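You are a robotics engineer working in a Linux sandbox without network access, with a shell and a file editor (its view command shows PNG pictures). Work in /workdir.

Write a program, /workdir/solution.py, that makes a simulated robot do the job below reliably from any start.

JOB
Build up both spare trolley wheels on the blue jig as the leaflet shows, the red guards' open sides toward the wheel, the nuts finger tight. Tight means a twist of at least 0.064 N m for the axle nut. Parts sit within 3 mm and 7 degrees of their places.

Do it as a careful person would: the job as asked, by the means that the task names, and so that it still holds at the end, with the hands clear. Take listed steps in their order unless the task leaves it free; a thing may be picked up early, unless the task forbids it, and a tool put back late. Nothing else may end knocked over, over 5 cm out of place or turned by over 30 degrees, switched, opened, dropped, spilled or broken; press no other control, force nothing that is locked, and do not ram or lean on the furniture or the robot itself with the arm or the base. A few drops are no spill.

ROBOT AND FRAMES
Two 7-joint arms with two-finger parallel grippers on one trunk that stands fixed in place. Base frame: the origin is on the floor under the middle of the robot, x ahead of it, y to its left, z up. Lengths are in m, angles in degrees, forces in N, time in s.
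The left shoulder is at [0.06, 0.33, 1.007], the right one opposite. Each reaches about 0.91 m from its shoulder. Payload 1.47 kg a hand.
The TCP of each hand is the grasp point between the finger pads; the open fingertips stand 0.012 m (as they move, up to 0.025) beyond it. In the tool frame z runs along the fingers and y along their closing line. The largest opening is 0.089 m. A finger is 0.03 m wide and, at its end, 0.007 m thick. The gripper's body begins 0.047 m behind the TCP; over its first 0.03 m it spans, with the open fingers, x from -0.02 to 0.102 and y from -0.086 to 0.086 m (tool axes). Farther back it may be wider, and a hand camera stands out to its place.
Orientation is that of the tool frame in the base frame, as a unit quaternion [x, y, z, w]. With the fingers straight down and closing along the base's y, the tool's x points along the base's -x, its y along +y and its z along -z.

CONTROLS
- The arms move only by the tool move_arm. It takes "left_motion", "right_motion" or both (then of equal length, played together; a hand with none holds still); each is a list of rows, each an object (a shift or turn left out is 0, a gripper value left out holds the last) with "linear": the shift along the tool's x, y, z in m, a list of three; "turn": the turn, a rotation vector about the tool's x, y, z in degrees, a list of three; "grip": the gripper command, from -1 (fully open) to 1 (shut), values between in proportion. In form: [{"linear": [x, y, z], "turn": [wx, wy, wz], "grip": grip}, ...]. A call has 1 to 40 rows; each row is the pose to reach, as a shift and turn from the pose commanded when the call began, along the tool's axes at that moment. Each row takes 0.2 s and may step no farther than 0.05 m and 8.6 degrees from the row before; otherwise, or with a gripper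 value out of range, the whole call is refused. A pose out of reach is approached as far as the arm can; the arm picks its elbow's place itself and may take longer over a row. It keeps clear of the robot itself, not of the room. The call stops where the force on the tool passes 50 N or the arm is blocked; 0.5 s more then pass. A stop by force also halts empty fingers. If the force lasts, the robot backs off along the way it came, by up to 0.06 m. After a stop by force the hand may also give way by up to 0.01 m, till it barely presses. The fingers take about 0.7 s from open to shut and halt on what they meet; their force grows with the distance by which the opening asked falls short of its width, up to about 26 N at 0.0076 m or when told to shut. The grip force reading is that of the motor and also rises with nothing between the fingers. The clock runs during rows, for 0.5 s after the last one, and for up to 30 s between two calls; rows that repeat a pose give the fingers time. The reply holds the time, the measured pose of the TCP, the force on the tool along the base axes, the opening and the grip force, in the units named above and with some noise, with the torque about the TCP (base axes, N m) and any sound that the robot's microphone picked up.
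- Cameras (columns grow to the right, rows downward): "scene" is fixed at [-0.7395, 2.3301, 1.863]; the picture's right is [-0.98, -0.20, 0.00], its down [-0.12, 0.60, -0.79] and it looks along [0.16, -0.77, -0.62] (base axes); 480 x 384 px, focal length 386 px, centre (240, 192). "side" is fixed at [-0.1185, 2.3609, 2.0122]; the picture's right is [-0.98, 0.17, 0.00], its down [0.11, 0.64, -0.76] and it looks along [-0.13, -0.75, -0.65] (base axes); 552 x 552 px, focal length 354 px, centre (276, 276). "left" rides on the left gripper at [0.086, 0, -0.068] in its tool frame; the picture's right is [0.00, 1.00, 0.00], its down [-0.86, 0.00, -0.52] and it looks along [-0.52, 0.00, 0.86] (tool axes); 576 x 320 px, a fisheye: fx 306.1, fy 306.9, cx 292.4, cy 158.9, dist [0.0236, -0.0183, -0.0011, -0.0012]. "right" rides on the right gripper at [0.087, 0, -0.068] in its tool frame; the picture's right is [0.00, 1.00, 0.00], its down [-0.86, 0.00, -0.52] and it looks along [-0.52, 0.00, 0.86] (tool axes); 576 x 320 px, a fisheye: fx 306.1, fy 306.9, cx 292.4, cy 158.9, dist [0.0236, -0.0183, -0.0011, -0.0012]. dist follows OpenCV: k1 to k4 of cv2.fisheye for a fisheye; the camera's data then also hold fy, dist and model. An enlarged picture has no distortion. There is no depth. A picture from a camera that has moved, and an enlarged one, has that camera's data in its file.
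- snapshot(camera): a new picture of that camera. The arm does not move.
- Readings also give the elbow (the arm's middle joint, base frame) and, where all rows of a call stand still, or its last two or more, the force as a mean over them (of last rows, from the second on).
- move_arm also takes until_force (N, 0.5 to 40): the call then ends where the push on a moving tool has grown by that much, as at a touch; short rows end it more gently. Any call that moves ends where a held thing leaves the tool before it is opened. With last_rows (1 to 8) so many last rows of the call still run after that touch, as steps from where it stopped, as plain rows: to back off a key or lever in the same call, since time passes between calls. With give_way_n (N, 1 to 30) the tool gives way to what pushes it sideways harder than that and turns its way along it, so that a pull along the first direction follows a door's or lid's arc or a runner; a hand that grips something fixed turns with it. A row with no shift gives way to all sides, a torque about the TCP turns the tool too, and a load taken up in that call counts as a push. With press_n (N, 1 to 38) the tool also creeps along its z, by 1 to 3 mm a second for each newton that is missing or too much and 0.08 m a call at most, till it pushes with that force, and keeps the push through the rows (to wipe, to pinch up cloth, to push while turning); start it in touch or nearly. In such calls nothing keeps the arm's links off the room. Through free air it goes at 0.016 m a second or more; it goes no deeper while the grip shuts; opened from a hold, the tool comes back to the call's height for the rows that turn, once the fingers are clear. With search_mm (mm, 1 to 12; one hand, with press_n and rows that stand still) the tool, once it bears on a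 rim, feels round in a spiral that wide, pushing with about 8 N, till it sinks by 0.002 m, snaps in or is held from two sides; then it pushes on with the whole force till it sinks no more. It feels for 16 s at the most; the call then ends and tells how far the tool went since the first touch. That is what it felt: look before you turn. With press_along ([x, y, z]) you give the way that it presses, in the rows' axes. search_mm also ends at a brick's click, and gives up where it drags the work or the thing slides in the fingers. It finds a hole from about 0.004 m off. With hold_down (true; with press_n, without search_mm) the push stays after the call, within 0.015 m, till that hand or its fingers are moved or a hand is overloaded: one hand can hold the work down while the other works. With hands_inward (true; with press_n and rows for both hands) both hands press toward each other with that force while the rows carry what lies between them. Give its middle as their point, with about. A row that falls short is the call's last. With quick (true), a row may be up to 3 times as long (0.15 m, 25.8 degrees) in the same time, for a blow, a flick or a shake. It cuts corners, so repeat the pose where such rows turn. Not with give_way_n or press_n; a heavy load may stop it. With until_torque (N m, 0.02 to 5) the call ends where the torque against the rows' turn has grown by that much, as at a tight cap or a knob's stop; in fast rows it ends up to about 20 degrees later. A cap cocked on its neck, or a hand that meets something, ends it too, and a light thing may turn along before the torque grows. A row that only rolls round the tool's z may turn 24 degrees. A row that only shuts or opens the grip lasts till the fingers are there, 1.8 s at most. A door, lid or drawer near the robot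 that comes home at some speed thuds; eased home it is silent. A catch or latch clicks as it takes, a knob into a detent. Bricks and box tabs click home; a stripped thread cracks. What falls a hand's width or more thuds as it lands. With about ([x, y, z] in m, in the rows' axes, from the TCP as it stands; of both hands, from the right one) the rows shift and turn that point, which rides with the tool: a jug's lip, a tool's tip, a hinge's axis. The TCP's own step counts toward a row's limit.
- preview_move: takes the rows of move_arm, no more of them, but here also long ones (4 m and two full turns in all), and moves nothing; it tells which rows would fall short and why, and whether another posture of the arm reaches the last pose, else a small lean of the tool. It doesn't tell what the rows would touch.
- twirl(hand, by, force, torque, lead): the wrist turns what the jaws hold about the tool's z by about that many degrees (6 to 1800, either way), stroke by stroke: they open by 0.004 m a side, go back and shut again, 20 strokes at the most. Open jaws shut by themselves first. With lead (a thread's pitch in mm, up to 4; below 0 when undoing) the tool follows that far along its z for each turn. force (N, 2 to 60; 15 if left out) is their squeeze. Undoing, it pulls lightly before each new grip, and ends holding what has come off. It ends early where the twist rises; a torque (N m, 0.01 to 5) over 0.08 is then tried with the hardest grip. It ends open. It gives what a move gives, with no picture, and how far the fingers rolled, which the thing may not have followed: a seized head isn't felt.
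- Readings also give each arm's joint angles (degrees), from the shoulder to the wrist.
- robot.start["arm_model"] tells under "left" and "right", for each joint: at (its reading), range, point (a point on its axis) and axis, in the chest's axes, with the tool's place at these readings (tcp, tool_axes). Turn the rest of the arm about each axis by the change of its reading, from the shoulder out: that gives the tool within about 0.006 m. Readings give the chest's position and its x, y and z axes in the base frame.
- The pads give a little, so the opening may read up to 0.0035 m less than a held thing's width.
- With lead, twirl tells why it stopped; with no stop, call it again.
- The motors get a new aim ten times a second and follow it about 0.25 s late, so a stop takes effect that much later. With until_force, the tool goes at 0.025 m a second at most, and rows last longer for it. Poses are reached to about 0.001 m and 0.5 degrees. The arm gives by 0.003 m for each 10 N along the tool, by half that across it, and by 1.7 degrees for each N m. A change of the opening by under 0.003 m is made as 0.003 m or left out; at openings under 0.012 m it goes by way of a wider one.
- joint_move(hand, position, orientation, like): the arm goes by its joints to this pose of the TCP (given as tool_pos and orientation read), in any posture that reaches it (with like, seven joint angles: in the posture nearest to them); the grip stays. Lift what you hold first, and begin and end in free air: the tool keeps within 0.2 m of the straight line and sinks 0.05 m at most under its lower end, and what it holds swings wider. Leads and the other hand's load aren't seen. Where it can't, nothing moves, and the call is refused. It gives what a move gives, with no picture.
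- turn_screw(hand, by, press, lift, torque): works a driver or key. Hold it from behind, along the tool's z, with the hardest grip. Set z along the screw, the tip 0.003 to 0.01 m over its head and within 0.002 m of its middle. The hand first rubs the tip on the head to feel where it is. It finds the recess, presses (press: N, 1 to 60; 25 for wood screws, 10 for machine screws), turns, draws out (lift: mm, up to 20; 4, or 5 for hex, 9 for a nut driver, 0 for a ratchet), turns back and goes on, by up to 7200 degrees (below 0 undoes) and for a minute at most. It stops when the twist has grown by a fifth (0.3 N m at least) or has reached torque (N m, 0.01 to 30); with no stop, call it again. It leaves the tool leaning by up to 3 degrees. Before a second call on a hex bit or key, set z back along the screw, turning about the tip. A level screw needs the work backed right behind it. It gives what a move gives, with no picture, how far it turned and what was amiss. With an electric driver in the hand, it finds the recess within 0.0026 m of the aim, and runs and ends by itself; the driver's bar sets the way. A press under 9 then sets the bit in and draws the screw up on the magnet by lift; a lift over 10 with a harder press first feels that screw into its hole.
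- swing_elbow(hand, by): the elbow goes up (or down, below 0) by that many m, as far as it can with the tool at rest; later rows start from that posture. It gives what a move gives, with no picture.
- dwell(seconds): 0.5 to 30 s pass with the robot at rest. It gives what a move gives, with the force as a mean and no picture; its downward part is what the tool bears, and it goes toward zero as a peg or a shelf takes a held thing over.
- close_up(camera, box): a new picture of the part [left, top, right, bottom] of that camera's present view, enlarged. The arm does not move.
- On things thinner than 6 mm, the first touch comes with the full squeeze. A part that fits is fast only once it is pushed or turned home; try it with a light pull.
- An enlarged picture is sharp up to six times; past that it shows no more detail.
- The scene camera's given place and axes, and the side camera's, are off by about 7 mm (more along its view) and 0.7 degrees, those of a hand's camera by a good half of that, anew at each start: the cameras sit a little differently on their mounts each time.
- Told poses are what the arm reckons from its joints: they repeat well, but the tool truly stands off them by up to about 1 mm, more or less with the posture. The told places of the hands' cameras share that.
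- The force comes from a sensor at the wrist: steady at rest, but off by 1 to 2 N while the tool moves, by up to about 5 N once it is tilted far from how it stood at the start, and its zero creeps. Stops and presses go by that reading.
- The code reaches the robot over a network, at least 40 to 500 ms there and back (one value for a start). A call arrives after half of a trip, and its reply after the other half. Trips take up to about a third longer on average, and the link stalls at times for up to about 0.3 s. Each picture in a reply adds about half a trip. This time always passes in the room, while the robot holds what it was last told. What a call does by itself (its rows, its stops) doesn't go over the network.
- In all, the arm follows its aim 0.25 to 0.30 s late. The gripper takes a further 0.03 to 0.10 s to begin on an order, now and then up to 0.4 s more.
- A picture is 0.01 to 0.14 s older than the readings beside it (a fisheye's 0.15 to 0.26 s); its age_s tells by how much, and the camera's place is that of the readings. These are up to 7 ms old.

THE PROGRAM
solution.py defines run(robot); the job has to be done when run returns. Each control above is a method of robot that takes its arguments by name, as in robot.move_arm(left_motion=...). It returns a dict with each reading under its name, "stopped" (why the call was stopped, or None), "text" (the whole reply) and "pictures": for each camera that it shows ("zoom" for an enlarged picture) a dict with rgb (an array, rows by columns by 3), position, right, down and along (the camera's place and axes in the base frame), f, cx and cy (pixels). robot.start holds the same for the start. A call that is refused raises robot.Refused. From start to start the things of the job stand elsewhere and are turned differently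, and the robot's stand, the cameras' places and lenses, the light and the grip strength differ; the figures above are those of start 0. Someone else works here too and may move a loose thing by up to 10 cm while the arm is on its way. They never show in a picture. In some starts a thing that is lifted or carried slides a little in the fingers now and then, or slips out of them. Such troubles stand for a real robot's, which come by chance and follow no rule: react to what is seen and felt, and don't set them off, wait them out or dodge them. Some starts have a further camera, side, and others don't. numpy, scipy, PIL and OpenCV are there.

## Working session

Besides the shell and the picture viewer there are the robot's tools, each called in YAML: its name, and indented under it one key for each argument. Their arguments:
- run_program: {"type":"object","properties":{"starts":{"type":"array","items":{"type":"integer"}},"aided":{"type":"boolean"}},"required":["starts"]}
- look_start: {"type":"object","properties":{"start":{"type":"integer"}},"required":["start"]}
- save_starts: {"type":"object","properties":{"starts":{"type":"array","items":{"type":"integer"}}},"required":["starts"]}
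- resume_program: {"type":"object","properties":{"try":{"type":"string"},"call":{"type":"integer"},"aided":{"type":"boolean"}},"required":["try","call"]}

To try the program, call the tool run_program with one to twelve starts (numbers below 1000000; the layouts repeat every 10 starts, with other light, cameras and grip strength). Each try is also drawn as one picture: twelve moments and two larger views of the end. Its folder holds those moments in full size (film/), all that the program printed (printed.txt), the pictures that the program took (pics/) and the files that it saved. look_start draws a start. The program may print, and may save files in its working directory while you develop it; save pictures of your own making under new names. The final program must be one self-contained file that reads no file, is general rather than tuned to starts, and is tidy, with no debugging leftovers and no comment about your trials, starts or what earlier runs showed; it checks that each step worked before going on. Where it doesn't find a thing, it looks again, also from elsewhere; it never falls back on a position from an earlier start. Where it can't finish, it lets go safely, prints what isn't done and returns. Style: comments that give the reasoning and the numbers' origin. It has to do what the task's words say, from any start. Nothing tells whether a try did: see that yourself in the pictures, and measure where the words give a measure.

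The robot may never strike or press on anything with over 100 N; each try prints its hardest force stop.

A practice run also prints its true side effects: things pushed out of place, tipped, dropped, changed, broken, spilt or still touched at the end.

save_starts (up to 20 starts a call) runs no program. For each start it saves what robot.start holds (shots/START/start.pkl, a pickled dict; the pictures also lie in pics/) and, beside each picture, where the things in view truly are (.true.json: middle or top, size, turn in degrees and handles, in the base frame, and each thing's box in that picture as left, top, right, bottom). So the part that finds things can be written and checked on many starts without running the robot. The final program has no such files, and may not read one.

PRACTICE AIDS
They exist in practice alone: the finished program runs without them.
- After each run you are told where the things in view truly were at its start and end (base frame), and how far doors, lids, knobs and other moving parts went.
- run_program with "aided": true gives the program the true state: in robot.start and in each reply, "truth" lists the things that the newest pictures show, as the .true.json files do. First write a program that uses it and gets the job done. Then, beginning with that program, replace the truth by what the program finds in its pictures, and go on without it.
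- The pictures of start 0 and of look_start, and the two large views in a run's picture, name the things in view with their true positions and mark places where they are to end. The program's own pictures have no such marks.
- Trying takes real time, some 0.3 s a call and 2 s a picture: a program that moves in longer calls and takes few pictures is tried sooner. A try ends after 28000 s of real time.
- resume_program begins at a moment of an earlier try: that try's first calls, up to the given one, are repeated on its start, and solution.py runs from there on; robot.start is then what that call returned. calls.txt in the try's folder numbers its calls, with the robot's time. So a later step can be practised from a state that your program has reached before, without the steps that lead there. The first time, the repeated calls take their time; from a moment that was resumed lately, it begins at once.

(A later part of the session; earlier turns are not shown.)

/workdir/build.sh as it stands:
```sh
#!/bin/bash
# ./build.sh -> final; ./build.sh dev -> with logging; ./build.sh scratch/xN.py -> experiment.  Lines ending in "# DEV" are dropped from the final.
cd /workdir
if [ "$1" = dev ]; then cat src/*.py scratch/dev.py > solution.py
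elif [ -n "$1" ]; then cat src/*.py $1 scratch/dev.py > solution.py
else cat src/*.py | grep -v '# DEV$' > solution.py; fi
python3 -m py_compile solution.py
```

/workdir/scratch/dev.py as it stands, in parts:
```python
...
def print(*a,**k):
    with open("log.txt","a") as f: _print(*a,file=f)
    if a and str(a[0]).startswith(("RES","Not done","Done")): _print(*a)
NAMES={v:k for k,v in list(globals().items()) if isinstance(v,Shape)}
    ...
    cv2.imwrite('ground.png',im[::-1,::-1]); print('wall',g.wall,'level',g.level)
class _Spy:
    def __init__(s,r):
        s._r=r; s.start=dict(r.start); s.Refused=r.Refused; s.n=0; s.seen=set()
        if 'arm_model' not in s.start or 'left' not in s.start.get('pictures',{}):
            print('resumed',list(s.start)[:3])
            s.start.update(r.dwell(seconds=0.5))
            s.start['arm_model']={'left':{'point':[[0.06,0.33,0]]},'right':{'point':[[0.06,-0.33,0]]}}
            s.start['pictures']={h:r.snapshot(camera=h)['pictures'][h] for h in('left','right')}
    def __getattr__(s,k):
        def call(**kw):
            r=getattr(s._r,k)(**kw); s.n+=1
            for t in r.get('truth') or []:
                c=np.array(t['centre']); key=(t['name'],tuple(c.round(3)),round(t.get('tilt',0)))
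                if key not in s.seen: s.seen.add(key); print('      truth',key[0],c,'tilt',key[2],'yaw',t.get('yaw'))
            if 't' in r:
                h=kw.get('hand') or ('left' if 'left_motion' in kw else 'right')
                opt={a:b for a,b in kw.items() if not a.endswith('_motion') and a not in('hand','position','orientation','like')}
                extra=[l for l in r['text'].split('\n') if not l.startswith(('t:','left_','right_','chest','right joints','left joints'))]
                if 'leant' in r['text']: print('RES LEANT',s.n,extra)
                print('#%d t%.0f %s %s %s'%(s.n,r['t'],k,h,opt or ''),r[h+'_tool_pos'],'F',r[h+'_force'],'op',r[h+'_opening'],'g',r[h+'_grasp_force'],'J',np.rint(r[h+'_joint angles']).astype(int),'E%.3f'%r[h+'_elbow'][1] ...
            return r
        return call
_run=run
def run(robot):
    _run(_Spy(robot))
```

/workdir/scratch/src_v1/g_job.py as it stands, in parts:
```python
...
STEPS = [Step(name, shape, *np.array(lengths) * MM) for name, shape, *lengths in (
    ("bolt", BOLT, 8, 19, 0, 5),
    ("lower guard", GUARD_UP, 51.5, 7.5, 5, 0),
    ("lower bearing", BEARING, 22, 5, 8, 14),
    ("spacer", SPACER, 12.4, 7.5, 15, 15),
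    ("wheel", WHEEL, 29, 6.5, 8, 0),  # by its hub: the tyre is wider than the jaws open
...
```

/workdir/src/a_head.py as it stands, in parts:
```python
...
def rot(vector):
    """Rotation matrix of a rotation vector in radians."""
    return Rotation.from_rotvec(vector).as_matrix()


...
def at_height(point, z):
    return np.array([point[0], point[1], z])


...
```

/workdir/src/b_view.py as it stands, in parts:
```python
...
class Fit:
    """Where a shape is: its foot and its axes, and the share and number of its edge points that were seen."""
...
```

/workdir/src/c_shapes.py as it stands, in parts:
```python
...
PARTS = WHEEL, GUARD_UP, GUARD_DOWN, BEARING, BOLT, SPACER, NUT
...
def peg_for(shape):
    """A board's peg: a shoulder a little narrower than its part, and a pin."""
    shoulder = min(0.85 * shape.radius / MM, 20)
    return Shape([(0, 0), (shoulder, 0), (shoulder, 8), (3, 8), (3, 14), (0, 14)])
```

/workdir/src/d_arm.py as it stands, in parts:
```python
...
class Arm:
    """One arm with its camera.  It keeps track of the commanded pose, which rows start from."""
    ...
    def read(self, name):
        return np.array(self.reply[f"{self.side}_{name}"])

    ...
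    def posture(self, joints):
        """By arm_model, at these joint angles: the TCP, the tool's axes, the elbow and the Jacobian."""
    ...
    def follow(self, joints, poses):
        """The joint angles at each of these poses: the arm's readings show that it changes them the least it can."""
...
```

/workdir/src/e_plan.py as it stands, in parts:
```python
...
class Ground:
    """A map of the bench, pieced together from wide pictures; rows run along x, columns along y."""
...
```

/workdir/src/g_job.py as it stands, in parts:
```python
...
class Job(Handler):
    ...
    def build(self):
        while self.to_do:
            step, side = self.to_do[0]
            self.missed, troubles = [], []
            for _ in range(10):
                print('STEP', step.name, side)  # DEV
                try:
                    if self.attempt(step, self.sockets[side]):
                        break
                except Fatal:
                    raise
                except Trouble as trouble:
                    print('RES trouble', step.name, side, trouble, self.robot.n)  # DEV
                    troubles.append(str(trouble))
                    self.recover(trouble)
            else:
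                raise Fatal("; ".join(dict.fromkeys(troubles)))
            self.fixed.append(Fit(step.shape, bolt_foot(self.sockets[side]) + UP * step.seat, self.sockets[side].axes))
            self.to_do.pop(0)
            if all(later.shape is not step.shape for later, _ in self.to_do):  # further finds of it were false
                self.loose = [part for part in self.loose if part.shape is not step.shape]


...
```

```bash
cd /workdir; python3 - <<'E'
import pickle
s=pickle.load(open('shots/0/start.pkl','rb'))
print(s['arm_model']); print([k for k in s])
E
cat scratch/brief.sh scratch/calls.sh; ls runs | tail -20; head -5 runs/022_start50/calls.txt; du -sh runs; df -h /workdir | tail -1
```

```text
{'left': {'at': [37.66, -6.27, -8.93, 121.41, -1.08, 64.76, -150.75], 'range': [[-175.0, 175.0], [-116.0, 118.0], [-175.0, 175.0], [-3.0, 181.0], [-175.0, 175.0], [-95.0, 178.0], [-175.0, 175.0]], 'point': [[0.06, 0.33, 0.0], [0.06, 0.33, 0.0], [0.0347, 0.3495, 0.2912], [0.0805, 0.3245, 0.2969], [0.3804, 0.1583, 0.2211], [0.3804, 0.1583, 0.2211], [0.4467, 0.1211, 0.1241]], 'axis': [[0.0, 0.0, -1.0], [0.611, 0.7916, 0.0], [0.0864, -0.0667, -0.994], [0.4814, 0.8763, -0.0169], [-0.7894, 0.4419, 0.4261], [0.4885, 0.8726, 0.0], [-0.0003, 0.0001, 1.0]], 'slides': [False, False, False, False, False, False, False], 'tcp': [0.4467, 0.1211, -0.0257], 'tool_axes': [[-1.0, -0.0001, -0.0003], [-0.0001, 1.0, -0.0001], [0.0003, -0.0001, -1.0]]}, 'right': {'at': [50.71, -13.0, -35.66, 119.8, -7.94, 71.03, -161.62], 'range': [[-175.0, 175.0], [-116.0, 118.0], [-175.0, 175.0], [-3.0, 181.0], [-175.0, 175.0], [-95.0, 178.0], [-175.0, 175.0]], 'point': [[0.06, -0.33, 0.0], [0.06, -0.33, 0.0], [0.0183, -0.381, 0.2855], [0.0683, -0.3682, 0.2951], [0.4027, -0.2685, 0.2561], [0.4027, -0.2685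, 0.2561], [0.4747, -0.2445, 0.1591]], 'axis': [[0.0, 0.0, 1.0], [-0.774, 0.6332, 0.0], [-0.1425, -0.1741, 0.9744], [-0.2692, 0.9541, 0.1312], [0.8973, 0.2979, -0.3257], [-0.3149, 0.9491, 0.0006], [-0.0009, 0.0004, -1.0]], 'slides': [False, False, False, False, False, False, False], 'tcp': [0.4746, -0.2445, 0.0093], 'tool_axes': [[-1.0, 0.0004, 0.0009], [0.0004, 1.0, 0.0004], [-0.0009, 0.0004, -1.0]]}}
['stopped', 'text', 't', 'left_tool_pos', 'left_orientation', 'left_force', 'left_torque', 'left_opening', 'left_grasp_force', 'left_joint angles', 'left_elbow', 'right_tool_pos', 'right_orientation', 'right_force', 'right_torque', 'right_opening', 'right_grasp_force', 'right_joint angles', 'right_elbow', 'chest position', 'chest axes', 'pictures', 'arm_model']
#!/bin/bash
# compact view of a run's log
grep -E "STEP|plan|fit both|slid|off |seat |RES|twirl|grip |fit axis|held_wide|press_n" $1/log.txt | grep -v "fit seat " | sed -E 's/ +/ /g; s/\[ /[/g; s/ \]/]/g; s/yaw -?0.0 //; s/tilt 0.0 //; s/fit both [A-Z_]+/B/; s/fit axis [A-Z_]+/A/; s/ d[0-9]{3}//; s/heading //' | awk '/^STEP/{printf "\n"} {printf "%s |",$0}' | cut -c1-${2:-700}
#!/bin/bash
# scratch/calls.sh RUNDIR from to [width]
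awk -v a=$2 -v b=$3 '/^#/{n=substr($1,2)+0; on=(n>=a&&n<=b)} on' $1/log.txt | sed -E 's/ +/ /g; s/\[ /[/g; s/ \]/]/g; s/J \[[^]]*\] E-?[0-9.]+//; s/move_arm //' | cut -c1-${4:-210}
015_start35
016_start40
016_start49
017_start50
017_start51
017_start52
017_start53
017_start54
017_start55
017_start56
017_start57
017_start58
017_start59
018_start57
019_start54
020_start54
021_start56
021_start57
022_start50
022_start54
1 3.7 s joint_move
2 7.9 s joint_move
3 11.1 s move_arm
4 11.4 s snapshot
5 11.9 s close_up
660M	runs
/dev/vda        252G  2.1G   80G   3% /
```

View /workdir/scratch/a.png

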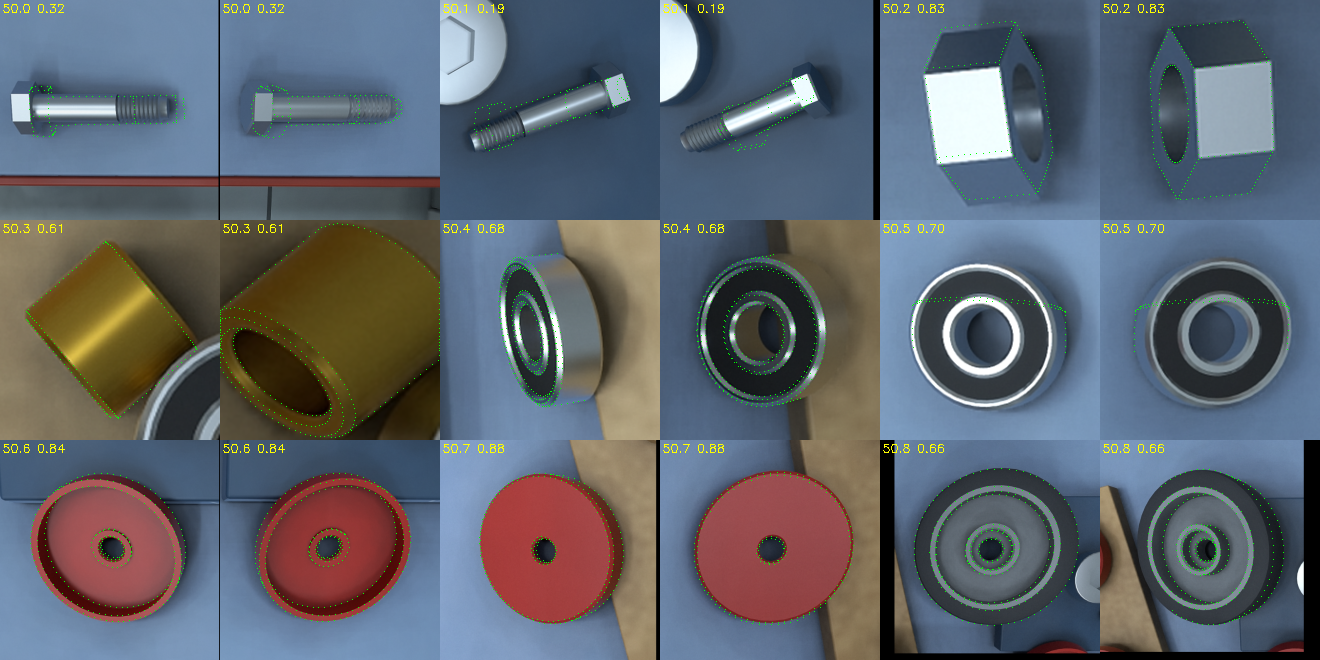

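```bash
cd /workdir; python3 - <<'E'
import pickle,re
s=pickle.load(open('shots/0/start.pkl','rb'))
d=open('scratch/dev.py').read()
d=d.replace("""s.start['arm_model']={'left':{'point':[[0.06,0.33,0]]},'right':{'point':[[0.06,-0.33,0]]}}""","s.start['arm_model']="+repr(s['arm_model']))
d=d.replace("class _Spy:","""class _P(_pk.Pickler):
    def persistent_id(s,o):
        if isinstance(o,Shape): return NAMES.get(o) or next('peg '+NAMES[q] for q in PARTS if peg_for(q) is o)
        if isinstance(o,Step): return 'step %d'%[q.name for q in STEPS].index(o.name)
class _U(_pk.Unpickler):
    def persistent_load(s,n): return peg_for(globals()[n[4:]]) if n.startswith('peg ') else STEPS[int(n[5:])] if n.startswith('step ') else globals()[n]
    def find_class(s,m,n): return globals()[n] if n in('Fit','Ground') else super().find_class(m,n)
def _flat(x):
    if isinstance(x,Fit): return ('FIT',x.__dict__)
    if isinstance(x,list): return [_flat(y) for y in x]
    if isinstance(x,dict): return {k:_flat(v) for k,v in x.items()}
    return x
def _unflat(x):
    if isinstance(x,tuple) and len(x)==2 and isinstance(x[0],str) and x[0]=='FIT':
        f=Fit(None,None); f.__dict__.update(x[1]); return f
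    if isinstance(x,list): return [_unflat(y) for y in x]
    if isinstance(x,dict): return {k:_unflat(v) for k,v in x.items()}
    return x
def dbg_save(job):
    import gzip
    st={k:_flat(v) for k,v in job.__dict__.items() if k not in('robot','left','right','arms','ground','held')}
    st['_ground']={k:(v.astype(np.float32) if k=='off_top' else v) for k,v in job.ground.__dict__.items() if k!='points'}
    st['_arms']={a.side:(a.mount_error,a.at_rest,a.wall) for a in job.arms}
    with gzip.open('state_%d.pkl'%job.robot.n,'wb',1) as f: _P(f).dump(st)
def dbg_load(job,path):
    import gzip
    st=_U(gzip.open(path)).load(); g=st.pop('_ground'); a=st.pop('_arms'); job.__dict__.update(_unflat(st))
    job.ground=Ground(list(job.sockets.values())); job.ground.__dict__.update(g)
    for arm in job.arms: arm.mount_error,arm.at_rest,arm.wall=a[arm.side]
class _Spy:""")
d=d.replace("""            s.start['pictures']={h:r.snapshot(camera=h)['pictures'][h] for h in('left','right')}""","""            s.start['pictures']={h:r.snapshot(camera=h)['pictures'][h] for h in('left','right')}
            s.n=globals().get('RESUME',(0,-3))[1]+3""")
d=d.replace("""_run=run
""","""if 'RESUME' in globals():
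    Job.prepare=lambda job: dbg_load(job,'/workdir/runs/%s/state_%d.pkl'%RESUME)
_run=run
""")
open('scratch/dev.py','w').write(d)
g=open('src/g_job.py').read()
g=g.replace("""            self.missed, troubles = [], []
""","""            dbg_save(self)  # DEV
            self.missed, troubles = [], []
""")
open('src/g_job.py','w').write(g)
E
cat > scratch/res.sh <<'E'
#!/bin/bash
# scratch/res.sh RUN CALL [extra.py] : build a program that resumes from a saved state
cd /workdir; echo "RESUME=('$1',$2)" > scratch/_res.py; [ -n "$3" ] && cat $3 >> scratch/_res.py; ./build.sh scratch/_res.py
E
chmod +x scratch/res.sh; ./build.sh dev
```

```text
(no output)
```

run_program:
  starts: [50,51]
  aided: true

```text
start 50: the program ran to its end; ended at 1507 s after 526 calls; force stops 0; side effects: none; picture: runs/023_start50/film.png
truly, at the start (base frame, m): axle bolt middle [0.605, -0.129, 0.761], turned -22.0 degrees; thread guard middle [0.595, 0.256, 0.762], turned 13.0 degrees; thread guard middle [0.679, 0.276, 0.756], turned 13.0 degrees; ball bearing middle [0.628, -0.225, 0.761], turned 10.0 degrees; ball bearing middle [0.637, -0.28, 0.761], turned 10.0 degrees; brass spacer middle [0.685, -0.215, 0.763], turned 10.0 degrees; spare wheel middle [0.81, 0.03, 0.752], turned -119.0 degrees; axle bolt middle [0.562, -0.358, 0.761], turned -72.0 degrees; thread guard middle [0.615, 0.172, 0.762], turned 13.0 degrees; thread guard middle [0.699, 0.192, 0.756], turned 13.0 degrees; ball bearing middle [0.647, -0.335, 0.761], turned 10.0 degrees; ball bearing middle [0.657, -0.39, 0.761], turned 10.0 degrees; brass spacer middle [0.695, -0.27, 0.763], turned 10.0 degrees; spare wheel middle [0.904, 0.173, 0.752], turned -93.0 degrees; axle nut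 middle [0.704, -0.325, 0.761], turned 10.0 degrees; axle nut middle [0.714, -0.38, 0.761], turned 10.0 degrees
truly, at the end (base frame, m): axle bolt middle [0.683, 0.029, 0.781], turned -29.0 degrees; thread guard middle [0.683, 0.029, 0.769], turned -2.0 degrees; thread guard middle [0.679, 0.276, 0.756], turned 13.0 degrees; ball bearing middle [0.683, 0.029, 0.771], turned 30.0 degrees; ball bearing middle [0.637, -0.28, 0.761], turned 10.0 degrees; brass spacer middle [0.685, -0.215, 0.763], turned 10.0 degrees; spare wheel middle [0.81, 0.03, 0.752], turned -119.0 degrees; axle bolt middle [0.685, -0.101, 0.781], turned -29.0 degrees; thread guard middle [0.685, -0.101, 0.769], turned -6.0 degrees; thread guard middle [0.699, 0.192, 0.756], turned 13.0 degrees; ball bearing middle [0.647, -0.335, 0.761], turned 10.0 degrees; ball bearing middle [0.685, -0.101, 0.771], turned 34.0 degrees; brass spacer middle [0.589, -0.415, 0.746], turned 16.0 degrees; spare wheel middle [0.904, 0.173, 0.752], turned -93.0 degrees; axle nut middle [0.704, -0.325, 0.761], turned 10.0 degrees; axle nut middle [0.714, -0.38, 0.761], turned 10.0 degrees
RES tuck 3 56
RES LEANT 57 ['the right forearm leant on something, up to 35 N', 'hardest press of base, trunk or arm so far: 34 N']
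RES LEANT 65 ['the right forearm leant on something, up to 29 N', 'hardest press of base, trunk or arm so far: 34 N']
RES search
RES press lower bearing 0.1 [-1.2 -0.3  5.1]
RES press spacer -2.5 [-0.1  0.4  1.3]
RES trouble spacer left it is not in its place 267
RES trouble spacer left the fingers did not close on it 292
RES trouble spacer left the fingers did not close on it 317
RES trouble spacer left the fingers did not close on it 342
RES trouble spacer left there is no way to take it 361
RES trouble spacer left the fingers did not close on it 396
RES trouble spacer left there is no way to take it 405
RES trouble spacer left there is no way to take it 414
RES trouble spacer left there is no way to take it 499
RES trouble spacer left the fingers did not close on it 522
Not done: left spacer, right spacer, left wheel, right wheel, left upper bearing, right upper bearing, left upper guard, right upper guard, left nut, right nut.  At the first: it is not in its place; the fingers did not close on it; there is no way to take it.

start 51: the program ran to its end; ended at 121 s after 61 calls; force stops 0; side effects: none; picture: runs/023_start51/film.png
truly, at the start (base frame, m): axle bolt middle [0.526, -0.061, 0.761], turned 122.0 degrees; thread guard middle [0.596, 0.305, 0.762], turned -10.0 degrees; thread guard middle [0.681, 0.29, 0.756], turned -10.0 degrees; ball bearing middle [0.607, -0.237, 0.761], turned -6.0 degrees; ball bearing middle [0.601, -0.293, 0.761], turned -6.0 degrees; brass spacer middle [0.665, -0.243, 0.763], turned -6.0 degrees; spare wheel middle [0.815, 0.028, 0.752], turned -178.0 degrees; axle bolt middle [0.808, -0.148, 0.761], turned 57.0 degrees; thread guard middle [0.581, 0.221, 0.762], turned -10.0 degrees;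 thread guard middle [0.665, 0.205, 0.756], turned -10.0 degrees; ball bearing middle [0.595, -0.348, 0.761], turned -6.0 degrees; ball bearing middle [0.589, -0.404, 0.761], turned -6.0 degrees; brass spacer middle [0.659, -0.299, 0.763], turned -6.0 degrees; spare wheel middle [0.862, 0.208, 0.752], turned 61.0 degrees; axle nut middle [0.652, -0.355, 0.761], turned -6.0 degrees; axle nut middle [0.646, -0.41, 0.761], turned -6.0 degrees
truly, at the end (base frame, m): axle bolt middle [0.526, -0.061, 0.761], turned 122.0 degrees; thread guard middle [0.596, 0.305, 0.762], turned -10.0 degrees; thread guard middle [0.681, 0.29, 0.756], turned -10.0 degrees; ball bearing middle [0.607, -0.237, 0.761], turned -6.0 degrees; ball bearing middle [0.601, -0.293, 0.761], turned -6.0 degrees; brass spacer middle [0.665, -0.243, 0.763], turned -6.0 degrees; spare wheel middle [0.815, 0.028, 0.752], turned -178.0 degrees; axle bolt middle [0.808, -0.148, 0.761], turned 57.0 degrees; thread guard middle [0.581, 0.221, 0.762], turned -10.0 degrees; thread guard middle [0.665, 0.205, 0.756], turned -10.0 degrees; ball bearing middle [0.595, -0.348, 0.761], turned -6.0 degrees; ball bearing middle [0.589, -0.404, 0.761], turned -6.0 degrees; brass spacer middle [0.659, -0.299, 0.763], turned -6.0 degrees; spare wheel middle [0.862, 0.208, 0.752], turned 61.0 degrees; axle nut middle [0.652, -0.355, 0.761], turned -6.0 degrees; axle nut middle [0.646, -0.41, 0.761], turned -6.0 degrees
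RES tuck 3 56
RES LEANT 57 ['the right forearm leant on something, up to 36 N', 'stops so far: 1', 'stopped in row 12 (right hand): the arm was blocked (forearm on something outside); the commanded pose is now the measured one']
Not done: left bolt, right bolt, left lower guard, right lower guard, left lower bearing, right lower bearing, left spacer, right spacer, left wheel, right wheel, left upper bearing, right upper bearing, left upper guard, right upper guard, left nut, right nut.  At the first: the right arm met something.
RES tuck 2 59
```

```bash
cd /workdir; awk '/^#/{n=substr($1,2)+0; on=(n>=44&&n<=68)} on' runs/023_start50/log.txt | grep '^#' | sed -E 's/ +/ /g; s/\[ /[/g; s/ \]/]/g; s/move_arm //' | cut -c1-220; grep wall runs/023_start50/log.txt
```

```text
#44 t86 right [0.6554, -0.1105, 0.808] F [0.1, 0.0, 0.4] op 0.0888 g 0.1 J [39 45 -26 83 22 57 88] E-0.197 
#46 t90 right [0.6562, -0.1101, 0.8072] F [-0.1, 0.0, 0.4] op 0.0888 g 0.2 J [44 48 -34 82 29 59 134] E-0.179 
#48 t94 right [0.6556, -0.1105, 0.8075] F [0.1, -0.1, 0.3] op 0.0888 g 0.0 J [36 44 -21 83 18 57 65] E-0.205 
#49 t97 right [0.6969, -0.0952, 0.8039] F [0.1, 0.1, 0.2] op 0.0209 g 0.0 J [24 50 -6 71 5 56 -3] E-0.230 
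#50 t101 right {'until_force': 4} [0.6971, -0.0949, 0.7897] F [0.0, 0.0, 1.0] op 0.0209 g 0.1 J [24 51 -6 72 5 55 -3] E-0.229 stopped in row 16 (right hand): the force on the tool changed by as much as was asked; the com
#51 t102 right [0.6966, -0.0949, 0.793] F [-0.1, 0.1, 0.1] op 0.0209 g 0.0 J [24 51 -6 72 5 55 -3] E-0.230 
#52 t104 right {'until_force': 4} [0.6969, -0.0947, 0.7899] F [0.2, 0.1, 0.6] op 0.0209 g 0.1 J [24 51 -6 71 5 55 -3] E-0.229 stopped in row 6 (right hand): the force on the tool changed by as much as was asked; the comm
#53 t106 right [0.6968, -0.0947, 0.7929] F [0.1, -0.1, 0.3] op 0.0209 g 0.0 J [24 51 -5 72 5 55 -3] E-0.230 
#54 t107 joint_move right [0.6966, -0.0942, 0.7928] F [0.0, -0.1, 0.1] op 0.0209 g 0.0 J [32 52 -19 71 18 57 -9] E-0.203 
#55 t108 joint_move right [0.6971, -0.0951, 0.7929] F [0.0, -0.2, -0.1] op 0.0209 g 0.1 J [39 55 -30 70 29 59 -14] E-0.182 
#56 t109 joint_move right [0.6969, -0.095, 0.793] F [0.0, 0.0, 0.3] op 0.0209 g 0.0 J [44 58 -39 70 38 62 -18] E-0.166 
#57 t113 right [0.5766, -0.3161, 1.0067] F [0.5, -0.1, 0.1] op 0.0888 g 0.1 J [70 -10 -65 120 -14 48 11] E-0.374 the right forearm leant on something, up to 35 N hardest press of base, trunk or arm so far: 34 N
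#65 t150 right [0.7316, -0.3237, 0.9966] F [0.8, -0.2, 0.0] op 0.0888 g 0.1 J [45 28 -52 99 36 35 -22] E-0.242 the right forearm leant on something, up to 29 N hardest press of base, trunk or arm so far: 34 N
wall -0.504 level 0.7391974923135572
```

```bash
cd /workdir; scratch/calls.sh runs/023_start50 235 345 170 | grep -v truth
```

```text
#235 t648 right {'until_force': 6} [0.684, -0.0995, 0.7993] F [0.0, 0.2, 0.3] op 0.0211 g 23.7  hardest press of base, trunk or arm so far: 34 N
 off [-0.56 0.56 12.73] to go -0.3
 off [-0.56 0.56 12.73] to go -0.3
 off [-0.56 0.56 12.73] to go -0.3
#236 t650 right [0.684, -0.0996, 0.7992] F [-0.2, 0.5, 0.2] op 0.0316 g 0.2  hardest press of base, trunk or arm so far: 34 N
#237 t651 right [0.6837, -0.0996, 0.8503] F [-0.3, 0.6, 0.0] op 0.0316 g 0.0  hardest press of base, trunk or arm so far: 34 N
#238 t653 right [0.6836, -0.1001, 0.8504] F [-0.1, 0.7, 0.2] op 0.0888 g 0.0  hardest press of base, trunk or arm so far: 34 N
 fit seat BEARING [684.86 -100.08 768.15] yaw 29.3 tilt 0.2 sup 0.60 d052
#240 t657 right [0.6301, -0.12, 0.8497] F [0.1, 0.5, 0.0] op 0.0888 g 0.0  hardest press of base, trunk or arm so far: 34 N
 fit seat BEARING [684.57 -99.82 768.23] yaw 29.3 tilt 0.2 sup 0.69 d053
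 seat lower bearing [1.17 -0.03 0.94] 0.69
STEP spacer left
 plan right turn -1 lean 2 awk 2; end lean 2 jig [-0.1 0. 27.6]
#242 t664 right [0.5587, -0.3292, 1.0201] F [-0.2, 0.6, 0.2] op 0.0888 g 0.0  hardest press of base, trunk or arm so far: 34 N
#243 t664 joint_move right [0.5598, -0.3298, 1.0201] F [-0.1, 0.4, 0.1] op 0.0888 g 0.1  hardest press of base, trunk or arm so far: 34 N
#244 t668 right [0.6591, -0.2712, 0.8287] F [0.0, 0.3, 0.4] op 0.0216 g 0.0  hardest press of base, trunk or arm so far: 34 N
 fit first SPACER [693.72 -269.89 758.33] yaw -0.0 tilt 0.0 sup 0.87 d054
#246 t670 right [0.6925, -0.2696, 0.8053] F [-0.3, 0.2, 0.3] op 0.0216 g 0.1  hardest press of base, trunk or arm so far: 34 N
 fit second SPACER [693.63 -269.97 757.99] yaw -0.0 tilt 0.0 sup 0.75 d055
 fit both SPACER [693.61 -269.93 757.98] yaw -0.0 tilt 0.0 sup 0.80 
 plan right turn -0 lean 2 awk 2; end lean 2 jig [-0.1 -0. 27.6]
#248 t673 right [0.6927, -0.2699, 0.7982] F [-0.2, 0.3, 0.3] op 0.0216 g 0.0  hardest press of base, trunk or arm so far: 34 N
#249 t675 right {'until_force': 6} [0.6929, -0.27, 0.7852] F [0.0, 0.5, 0.1] op 0.0216 g 0.1  hardest press of base, trunk or arm so far: 34 N
#250 t677 right [0.693, -0.27, 0.7855] F [-0.1, 0.6, 0.6] op 0.0125 g 23.5  hardest press of base, trunk or arm so far: 34 N
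#251 t678 right {'until_force': 15} [0.6929, -0.2699, 0.7994] F [-0.2, 0.4, 0.0] op 0.0125 g 23.6  hardest press of base, trunk or arm so far: 34 N
#252 t684 right [0.6247, -0.0048, 0.8388] F [-0.3, 0.4, 0.0] op 0.0125 g 24.2  hardest press of base, trunk or arm so far: 34 N
 fit axis BOLT_END [684.16 29.7 759.13] yaw -0.0 tilt 0.0 sup 0.76 d056
 fit held SPACER [624.89 -4.31 811.35] yaw 25.0 tilt 0.4 sup 0.89 d057
 slid [-0.15 -0.26 -0.08] [0.1 0.2 0.]
#255 t688 right [0.6837, 0.0291, 0.8339] F [-0.3, 0.4, 0.5] op 0.0125 g 24.1  hardest press of base, trunk or arm so far: 34 N
 off [-0.27 -0.11 47.57]
#256 t694 right {'until_force': 6} [0.6842, 0.0295, 0.8024] F [-0.1, 0.3, 1.7] op 0.0125 g 23.6  hardest press of base, trunk or arm so far: 34 N
 off [0.28 0.3 16.07] to go 1.1
 off [0.28 0.3 16.07] to go 1.1
 off [0.28 0.3 16.07] to go 1.1
#257 t695 right [0.6843, 0.0292, 0.801] F [-0.2, 0.4, 0.3] op 0.0216 g 0.1  hardest press of base, trunk or arm so far: 34 N
#258 t696 right [0.6842, 0.0284, 0.8499] F [-0.2, 0.3, 0.0] op 0.0216 g 0.1  hardest press of base, trunk or arm so far: 34 N
#259 t699 right [0.6837, 0.0299, 0.8501] F [-0.2, 0.5, -0.1] op 0.0888 g 0.1  hardest press of base, trunk or arm so far: 34 N
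 fit seat SPACER [684.43 30.18 774.92] yaw 29.8 tilt 0.3 sup 0.62 d058
#261 t701 right [0.6338, 0.001, 0.8504] F [0.1, 0.2, 0.4] op 0.0888 g 0.1  hardest press of base, trunk or arm so far: 34 N
 fit seat SPACER [684.59 30.18 774.77] yaw 29.8 tilt 0.1 sup 0.66 d059
 seat spacer [1.19 0.26 1.45] 0.66
#263 t704 right [0.6239, -0.0044, 0.8317] F [0.0, 0.3, 0.1] op 0.0116 g 0.0  hardest press of base, trunk or arm so far: 34 N
 fit axis BOLT_END [684.12 30.2 759.33] yaw -0.0 tilt 0.0 sup 0.72 d060
#265 t706 right [0.6839, 0.03, 0.8328] F [-0.1, 0.4, 0.3] op 0.0116 g 0.1  hardest press of base, trunk or arm so far: 34 N
#266 t712 right {'until_force': 12} [0.6841, 0.0295, 0.8067] F [-0.1, 0.4, 1.3] op 0.0125 g 1.9  hardest press of base, trunk or arm so far: 34 N
RES press spacer -2.5 [-0.1 0.4 1.3]
#267 t713 right [0.6833, 0.03, 0.8498] F [-0.1, 0.4, 0.2] op 0.0125 g 1.7  hardest press of base, trunk or arm so far: 34 N
RES trouble spacer left it is not in its place 267
#268 t714 right [0.6834, 0.0292, 0.8777] F [-0.2, 0.3, 0.1] op 0.0125 g 1.4  right hand out of reach, approached as far as the arm can: row 2 (row 2: the arm is stretched
STEP spacer left
#269 t718 right [0.559, -0.3296, 1.0205] F [-0.1, 0.6, -0.4] op 0.0125 g 0.9  hardest press of base, trunk or arm so far: 34 N
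#270 t719 joint_move right [0.5604, -0.3302, 1.0199] F [0.0, 0.4, 0.1] op 0.0125 g 1.2  hardest press of base, trunk or arm so far: 34 N
#271 t722 left [0.6382, 0.1005, 0.8784] F [-0.1, 0.1, 0.2] op 0.0888 g 0.1  hardest press of base, trunk or arm so far: 34 N
#273 t725 left [0.6381, -0.0396, 0.8782] F [-0.4, 0.1, 0.0] op 0.0888 g 0.1  hardest press of base, trunk or arm so far: 34 N
 fit tile SPACER [681.62 35.84 775.72] yaw 0.7 tilt 17.6 sup 0.24 d061
 fit tile SPACER [681.53 14.54 752.33] yaw -1.6 tilt 18.1 sup 0.20 d061
 fit tile SPACER [684.51 35.62 790.31] yaw -0.5 tilt 19.9 sup 0.24 d061
 fit tile SPACER [683.06 30.92 772.94] yaw 1.3 tilt 20.5 sup 0.29 d062
 fit tile SPACER [684.79 30.57 791.98] yaw 5.3 tilt 72.8 sup 0.24 d062
 fit tile SPACER [688.76 36.48 780.45] yaw -10.1 tilt 45.9 sup 0.26 d062
#275 t741 left [0.6156, -0.0391, 0.8686] F [-0.3, 0.0, 0.2] op 0.0888 g 0.1  hardest press of base, trunk or arm so far: 34 N
#277 t744 left [0.6157, 0.1006, 0.868] F [-0.3, -0.1, 0.1] op 0.0888 g 0.0  hardest press of base, trunk or arm so far: 34 N
 fit tile SPACER [681.37 26.02 768.98] yaw -0.7 tilt 13.2 sup 0.28 d063
 fit tile SPACER [682.13 27.65 782.13] yaw -0.6 tilt 17.7 sup 0.22 d063
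 fit tile SPACER [686.68 44.03 751.53] yaw -0.3 tilt 17.0 sup 0.20 d063
 fit tile SPACER [678.57 24.15 788.67] yaw -122.0 tilt 101.3 sup 0.27 d064
 fit tile SPACER [681.39 31.77 779.24] yaw -30.2 tilt 110.2 sup 0.27 d064
 fit tile SPACER [681.66 33.17 785.81] yaw -7.2 tilt 73.0 sup 0.26 d064
#279 t759 left [0.5766, 0.1006, 0.8928] F [-0.3, -0.3, 0.1] op 0.0888 g 0.1  hardest press of base, trunk or arm so far: 34 N
#281 t762 left [0.5759, -0.0399, 0.8926] F [-0.3, -0.1, 0.2] op 0.0888 g 0.0  hardest press of base, trunk or arm so far: 34 N
 fit tile SPACER [643.78 77.9 751.6] yaw -2.4 tilt 84.7 sup 0.60 d066
 fit tile SPACER [643.13 20.32 745.42] yaw 2.4 tilt 84.8 sup 0.47 d066
 fit tile SPACER [643.72 19.96 752.07] yaw -2.4 tilt 84.7 sup 0.47 d066
#283 t774 left [0.6071, 0.0087, 0.8854] F [-0.3, -0.3, 0.2] op 0.0888 g 0.1  hardest press of base, trunk or arm so far: 34 N
#285 t777 left [0.607, 0.1485, 0.8854] F [-0.3, -0.1, 0.0] op 0.0888 g 0.0  hardest press of base, trunk or arm so far: 34 N
 fit hunt SPACER [644.1 77.95 752.77] yaw 0.1 tilt 78.7 sup 0.46 d067
 plan right turn -34 lean 46 awk 82; end lean -30 relay [-9.9 0. 29.7]
#287 t781 left [0.5602, 0.3306, 1.0202] F [-0.5, 0.1, -0.2] op 0.0888 g 0.0  hardest press of base, trunk or arm so far: 34 N
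#288 t782 joint_move left [0.5603, 0.3303, 1.02] F [-0.4, -0.1, 0.0] op 0.0888 g 0.0  hardest press of base, trunk or arm so far: 34 N
#289 t786 right [0.628, 0.0889, 0.7961] F [1.6, 0.3, 0.3] op 0.0224 g 0.0  heard: thud, thud hardest press of base, trunk or arm so far: 34 N
#290 t789 right {'until_force': 6} [0.629, 0.0837, 0.7791] F [1.4, 0.3, 0.4] op 0.0224 g 0.0  hardest press of base, trunk or arm so far: 34 N
#291 t790 right [0.6283, 0.0853, 0.7814] F [0.6, 1.8, 3.2] op 0.0 g 18.2  hardest press of base, trunk or arm so far: 34 N
#292 t792 right [0.6286, 0.0839, 0.7791] F [1.6, 0.4, 0.2] op 0.022 g 0.0  hardest press of base, trunk or arm so far: 34 N
RES trouble spacer left the fingers did not close on it 292
#293 t793 right [0.6288, 0.0844, 0.8998] F [1.9, 0.4, 0.4] op 0.022 g 0.1  hardest press of base, trunk or arm so far: 34 N
STEP spacer left
#294 t798 right [0.5607, -0.3295, 1.02] F [0.3, 0.5, 0.2] op 0.022 g 0.0  hardest press of base, trunk or arm so far: 34 N
#295 t798 joint_move right [0.5599, -0.3293, 1.0204] F [-0.4, 0.6, 0.3] op 0.022 g 0.1  hardest press of base, trunk or arm so far: 34 N
#296 t801 left [0.6074, 0.1485, 0.8853] F [-0.4, -0.4, -0.2] op 0.0888 g 0.1  hardest press of base, trunk or arm so far: 34 N
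#298 t804 left [0.6071, 0.0085, 0.8848] F [-0.2, -0.2, 0.1] op 0.0888 g 0.1  hardest press of base, trunk or arm so far: 34 N
 fit tile SPACER [680.71 44.63 784.14] yaw 0.7 tilt 14.0 sup 0.22 d068
 fit tile SPACER [682.05 45.05 784.4] yaw -0.1 tilt 13.4 sup 0.23 d068
 fit tile SPACER [682.08 45.82 772.09] yaw -0.6 tilt 13.5 sup 0.17 d068
 fit tile SPACER [650.08 66.68 785.16] yaw -0.0 tilt 78.3 sup 0.46 d069
 fit tile SPACER [651.43 64.46 791.73] yaw -0.0 tilt 78.3 sup 0.46 d069
 fit tile SPACER [643.25 77.45 751.55] yaw 1.3 tilt 83.6 sup 0.35 d069
#300 t819 left [0.6129, -0.0054, 0.8836] F [-0.2, -0.3, 0.1] op 0.0888 g 0.0  hardest press of base, trunk or arm so far: 34 N
#302 t822 left [0.6122, 0.1355, 0.8837] F [-0.5, -0.3, 0.0] op 0.0888 g 0.0  hardest press of base, trunk or arm so far: 34 N
 fit hunt SPACER [651.75 61.86 790.04] yaw 0.0 tilt 77.9 sup 0.34 d070
#304 t825 left [0.5834, 0.149, 0.8733] F [-0.3, -0.2, 0.2] op 0.0888 g 0.2  hardest press of base, trunk or arm so far: 34 N
#306 t827 left [0.5832, 0.008, 0.8738] F [-0.3, -0.2, 0.1] op 0.0888 g 0.1  hardest press of base, trunk or arm so far: 34 N
 fit tile SPACER [675.45 43.91 784.98] yaw 0.7 tilt 14.2 sup 0.23 d071
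 fit tile SPACER [676.74 43.53 782.68] yaw 1.0 tilt 14.5 sup 0.23 d071
 fit tile SPACER [682.44 40.79 785.56] yaw 0.9 tilt 23.6 sup 0.22 d071
 fit tile SPACER [677.07 37.26 797.01] yaw -0.8 tilt 69.4 sup 0.26 d072
 fit tile SPACER [642.84 79.54 748.02] yaw 81.3 tilt 88.9 sup 0.46 d072
 fit tile SPACER [642.93 77.14 752.58] yaw -79.1 tilt 88.7 sup 0.54 d072
#308 t843 left [0.5828, 0.0073, 0.8736] F [-0.2, -0.3, 0.2] op 0.0888 g 0.0  hardest press of base, trunk or arm so far: 34 N
#310 t846 left [0.5826, 0.1478, 0.8741] F [-0.1, -0.3, 0.1] op 0.0888 g 0.1  hardest press of base, trunk or arm so far: 34 N
 fit hunt SPACER [643.2 77.18 752.19] yaw -80.8 tilt 88.9 sup 0.57 d073
 plan right turn -35 lean 52 awk 111; end lean -30 relay [-10.9 0. 27.8]
#312 t850 left [0.5598, 0.3307, 1.0204] F [0.0, -0.5, 0.1] op 0.0888 g 0.1  hardest press of base, trunk or arm so far: 34 N
#313 t851 joint_move left [0.56, 0.3303, 1.0197] F [-0.5, -0.1, 0.2] op 0.0888 g 0.1  hardest press of base, trunk or arm so far: 34 N
#314 t856 right [0.6246, 0.0946, 0.7939] F [1.7, -0.1, 0.3] op 0.022 g 0.0  hardest press of base, trunk or arm so far: 34 N
#315 t858 right {'until_force': 6} [0.6252, 0.0862, 0.7738] F [1.7, 0.3, 0.5] op 0.022 g 0.2  hardest press of base, trunk or arm so far: 34 N
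#316 t860 right [0.6241, 0.0909, 0.778] F [0.1, 3.0, 4.6] op 0.0 g 19.2  hardest press of base, trunk or arm so far: 34 N
#317 t862 right [0.624, 0.0909, 0.778] F [1.9, 0.2, 0.2] op 0.022 g 0.1  hardest press of base, trunk or arm so far: 34 N
RES trouble spacer left the fingers did not close on it 317
#318 t863 right [0.6248, 0.0868, 0.8941] F [1.8, 0.3, -0.3] op 0.022 g 0.1  hardest press of base, trunk or arm so far: 34 N
STEP spacer left
#319 t867 right [0.5597, -0.3298, 1.0224] F [-0.3, 0.4, 0.1] op 0.022 g 0.1  hardest press of base, trunk or arm so far: 34 N
#320 t868 joint_move right [0.56, -0.3301, 1.0201] F [-0.3, 0.5, 0.1] op 0.022 g 0.1  hardest press of base, trunk or arm so far: 34 N
#321 t871 left [0.6061, 0.1476, 0.8856] F [-0.3, -0.3, -0.1] op 0.0888 g 0.0  hardest press of base, trunk or arm so far: 34 N
#323 t874 left [0.6063, 0.0075, 0.8845] F [-0.2, -0.2, 0.1] op 0.0888 g 0.1  hardest press of base, trunk or arm so far: 34 N
 fit tile SPACER [681.34 42.73 781.59] yaw -0.0 tilt 11.9 sup 0.23 d074
 fit tile SPACER [681.35 42.74 781.59] yaw -0.0 tilt 12.0 sup 0.22 d074
 fit tile SPACER [675.72 39.71 775.92] yaw 0.0 tilt 10.7 sup 0.14 d074
 fit tile SPACER [642.43 76.92 751.5] yaw 0.7 tilt 78.7 sup 0.46 d075
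 fit tile SPACER [649.14 66.04 784.2] yaw -0.1 tilt 78.2 sup 0.48 d075
 fit tile SPACER [646.52 70.96 771.49] yaw -0.1 tilt 78.5 sup 0.38 d075
#325 t888 left [0.6106, -0.0033, 0.8843] F [-0.4, -0.4, 0.0] op 0.0888 g 0.0  hardest press of base, trunk or arm so far: 34 N
#327 t891 left [0.6112, 0.1365, 0.8843] F [-0.4, -0.2, 0.3] op 0.0888 g 0.2  hardest press of base, trunk or arm so far: 34 N
 fit hunt SPACER [649.11 65.46 781.07] yaw 0.6 tilt 79.5 sup 0.29 d076
#329 t893 left [0.5831, 0.1476, 0.8735] F [-0.2, -0.4, 0.1] op 0.0888 g 0.0  hardest press of base, trunk or arm so far: 34 N
#331 t896 left [0.5827, 0.0078, 0.8733] F [-0.4, -0.2, 0.2] op 0.0888 g 0.1  hardest press of base, trunk or arm so far: 34 N
 fit tile SPACER [675.64 43.85 784.29] yaw 1.2 tilt 13.6 sup 0.24 d077
 fit tile SPACER [675.59 43.84 784.3] yaw 1.2 tilt 13.7 sup 0.24 d077
 fit tile SPACER [675.6 43.84 784.31] yaw 1.2 tilt 13.7 sup 0.24 d077
 fit tile SPACER [676.76 36.94 796.8] yaw -0.2 tilt 69.5 sup 0.26 d078
 fit tile SPACER [642.31 76.78 752.18] yaw -75.3 tilt 88.2 sup 0.56 d078
 fit tile SPACER [642.21 78.59 746.39] yaw 79.9 tilt 88.9 sup 0.48 d078
#333 t911 left [0.5822, 0.0071, 0.8734] F [-0.3, -0.4, 0.0] op 0.0888 g 0.0  hardest press of base, trunk or arm so far: 34 N
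#335 t913 left [0.5822, 0.1474, 0.8735] F [-0.4, -0.4, 0.0] op 0.0888 g 0.0  hardest press of base, trunk or arm so far: 34 N
 fit hunt SPACER [642.26 77. 753.62] yaw -83.5 tilt 89.3 sup 0.49 d079
 plan right turn -35 lean 55 awk 100; end lean -30 relay [-10.9 0. 27.8]
#337 t918 left [0.5606, 0.3296, 1.0193] F [-0.3, -0.2, -0.1] op 0.0888 g 0.2  hardest press of base, trunk or arm so far: 34 N
#338 t920 joint_move left [0.5599, 0.3302, 1.0196] F [-0.4, -0.3, 0.1] op 0.0888 g 0.2  hardest press of base, trunk or arm so far: 34 N
#339 t925 right [0.6235, 0.0902, 0.794] F [1.5, 0.4, 0.3] op 0.022 g 0.0  hardest press of base, trunk or arm so far: 34 N
#340 t927 right {'until_force': 6} [0.6246, 0.0837, 0.7763] F [1.7, 0.4, 0.3] op 0.022 g 0.0  hardest press of base, trunk or arm so far: 34 N
#341 t929 right [0.6235, 0.0869, 0.7788] F [2.1, 3.9, 3.4] op 0.0 g 19.7  hardest press of base, trunk or arm so far: 34 N
#342 t931 right [0.6235, 0.0869, 0.7789] F [1.8, 0.6, 0.2] op 0.022 g 0.0  hardest press of base, trunk or arm so far: 34 N
RES trouble spacer left the fingers did not close on it 342
#343 t933 right [0.6242, 0.0846, 0.8963] F [1.6, 0.4, 0.0] op 0.022 g 0.1  hardest press of base, trunk or arm so far: 34 N
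STEP spacer left
#344 t937 right [0.5587, -0.3292, 1.0211] F [-0.4, 0.6, -0.2] op 0.022 g 0.0  hardest press of base, trunk or arm so far: 34 N
#345 t938 joint_move right [0.5598, -0.3298, 1.0203] F [-0.4, 0.7, 0.1] op 0.022 g 0.0  hardest press of base, trunk or arm so far: 34 N
```

```bash
cd /workdir; cat > scratch/t21.py <<'E'
exec(open('/workdir/scratch/lib.py').read())
class R: start=pickle.load(open('/workdir/shots/0/start.pkl','rb'))
a=Arm(R,'right')
def path(p0,R0,p1,R1,n=12):
    t=Rotation.from_matrix(R1@R0.T).as_rotvec()
    return [(p0+(p1-p0)*k/n,rot(t*k/n)@R0) for k in range(1,n+1)]
J1=np.array([70,-10,-65,120,-14,48,11.]); p1,R1,e1,_=a.posture(J1); print(p1,e1)
for J in ([24,51,-5,72,5,55,-3],[32,52,-19,71,18,57,-9],[39,55,-30,70,29,59,-14],[44,58,-39,70,38,62,-18]):
    J=np.array(J,float); p0,R0,e0,_=a.posture(J)
    pm=at_height(p0,0.85)
    js=list(a.follow(J,path(p0,R0,pm,R0,2)+path(pm,R0,p1,R1)))
    print(J,'->',js[-1].round(),[round(a.posture(j)[2][1],3) for j in js[::3]+js[-1:]])
E
python3 scratch/t21.py; grep -h -E "^#(5[3-9]|6[0-9]) " runs/022_start50/log.txt | cut -c1-150; grep -h -E "^#(5[3-9]|6[0-9]) " runs/023_start51/log.txt | cut -c1-150
```

```text
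[ 0.5771679  -0.31418728  1.00685501] [ 0.09481022 -0.37361271  1.29931492]
[24. 51. -5. 72.  5. 55. -3.] -> [ 19.  -4. -16. 120.  -3.  47.   3.] [np.float64(-0.231), np.float64(-0.251), np.float64(-0.277), np.float64(-0.303), np.float64(-0.328), np.float64(-0.335)]
[ 32.  52. -19.  71.  18.  57.  -9.] -> [ 39.  -5. -36. 120.  -5.  47.   5.] [np.float64(-0.209), np.float64(-0.224), np.float64(-0.251), np.float64(-0.286), np.float64(-0.329), np.float64(-0.344)]
[ 39.  55. -30.  70.  29.  59. -14.] -> [ 59.  -7. -55. 120. -10.  47.   8.] [np.float64(-0.186), np.float64(-0.198), np.float64(-0.223), np.float64(-0.264), np.float64(-0.332), np.float64(-0.358)]
[ 44.  58. -39.  70.  38.  62. -18.] -> [ 78. -14. -72. 120. -20.  49.  15.] [np.float64(-0.17), np.float64(-0.178), np.float64(-0.198), np.float64(-0.235), np.float64(-0.351), np.float64(-0.394)]
#53 t105 move_arm right  [0.5761, -0.3202, 1.007] F [0.4, 0.1, 0.2] op 0.0888 g 0.1 J [ 17  -4 -16 121  -2  47   2] E-0.335 
#61 t138 move_arm right  [0.7314, -0.3202, 0.9953] F [1.0, -0.3, -0.2] op 0.0888 g 0.1 J [ 14  19 -14 101   8  30  -4] E-0.308 
#69 t171 move_arm right  [0.5768, -0.06, 1.0084] F [0.6, -0.2, 0.1] op 0.0888 g 0.1 J [ 37  10  -8 103  -9  53  34] E-0.275 
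#53 t108 move_arm right  [0.6971, -0.0953, 0.7926] F [0.0, -0.1, -0.1] op 0.0204 g 0.1 J [24 51 -6 72  5 55 -3] E-0.230 
#54 t109 joint_move right  [0.6974, -0.0952, 0.7929] F [0.2, -0.2, 0.0] op 0.0204 g 0.1 J [ 32  52 -19  71  18  57  -9] E-0.203 
#55 t110 joint_move right  [0.6969, -0.0952, 0.7923] F [0.2, -0.1, -0.4] op 0.0204 g 0.2 J [ 39  55 -30  70  29  59 -14] E-0.183 
#56 t111 joint_move right  [0.6967, -0.0954, 0.7922] F [-0.2, -0.3, 0.0] op 0.0204 g 0.2 J [ 44  58 -39  70  37  61 -17] E-0.167 
#57 t115 move_arm right  [0.5806, -0.3108, 0.997] F [0.7, 0.1, 0.3] op 0.0888 g 0.1 J [ 73  -8 -69 120 -11  47   9] E-0.363 the right forearm leant on
#58 t116 joint_move right  [0.5806, -0.3109, 0.9968] F [0.4, 0.0, 0.2] op 0.0888 g 0.1 J [ 57  -4 -54 120  -6  46   6] E-0.346 stops so far: 1
#59 t118 joint_move right  [0.5807, -0.311, 0.9968] F [0.3, 0.3, 0.1] op 0.0888 g 0.0 J [ 50  -4 -46 120  -5  46   5] E-0.342 stops so far: 1
#60 t119 move_arm right  [0.56, -0.3301, 1.02] F [-0.3, -0.4, -0.9] op 0.0888 g 0.0 J [ 46   6 -49 103   5  73  -4] E-0.310 stops so far: 1
#61 t121 joint_move right  [0.5596, -0.3297, 1.0204] F [0.2, -0.2, -0.1] op 0.0888 g 0.0 J [ 20   4 -21 103   2  73  -1] E-0.323 stops so far: 1
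```

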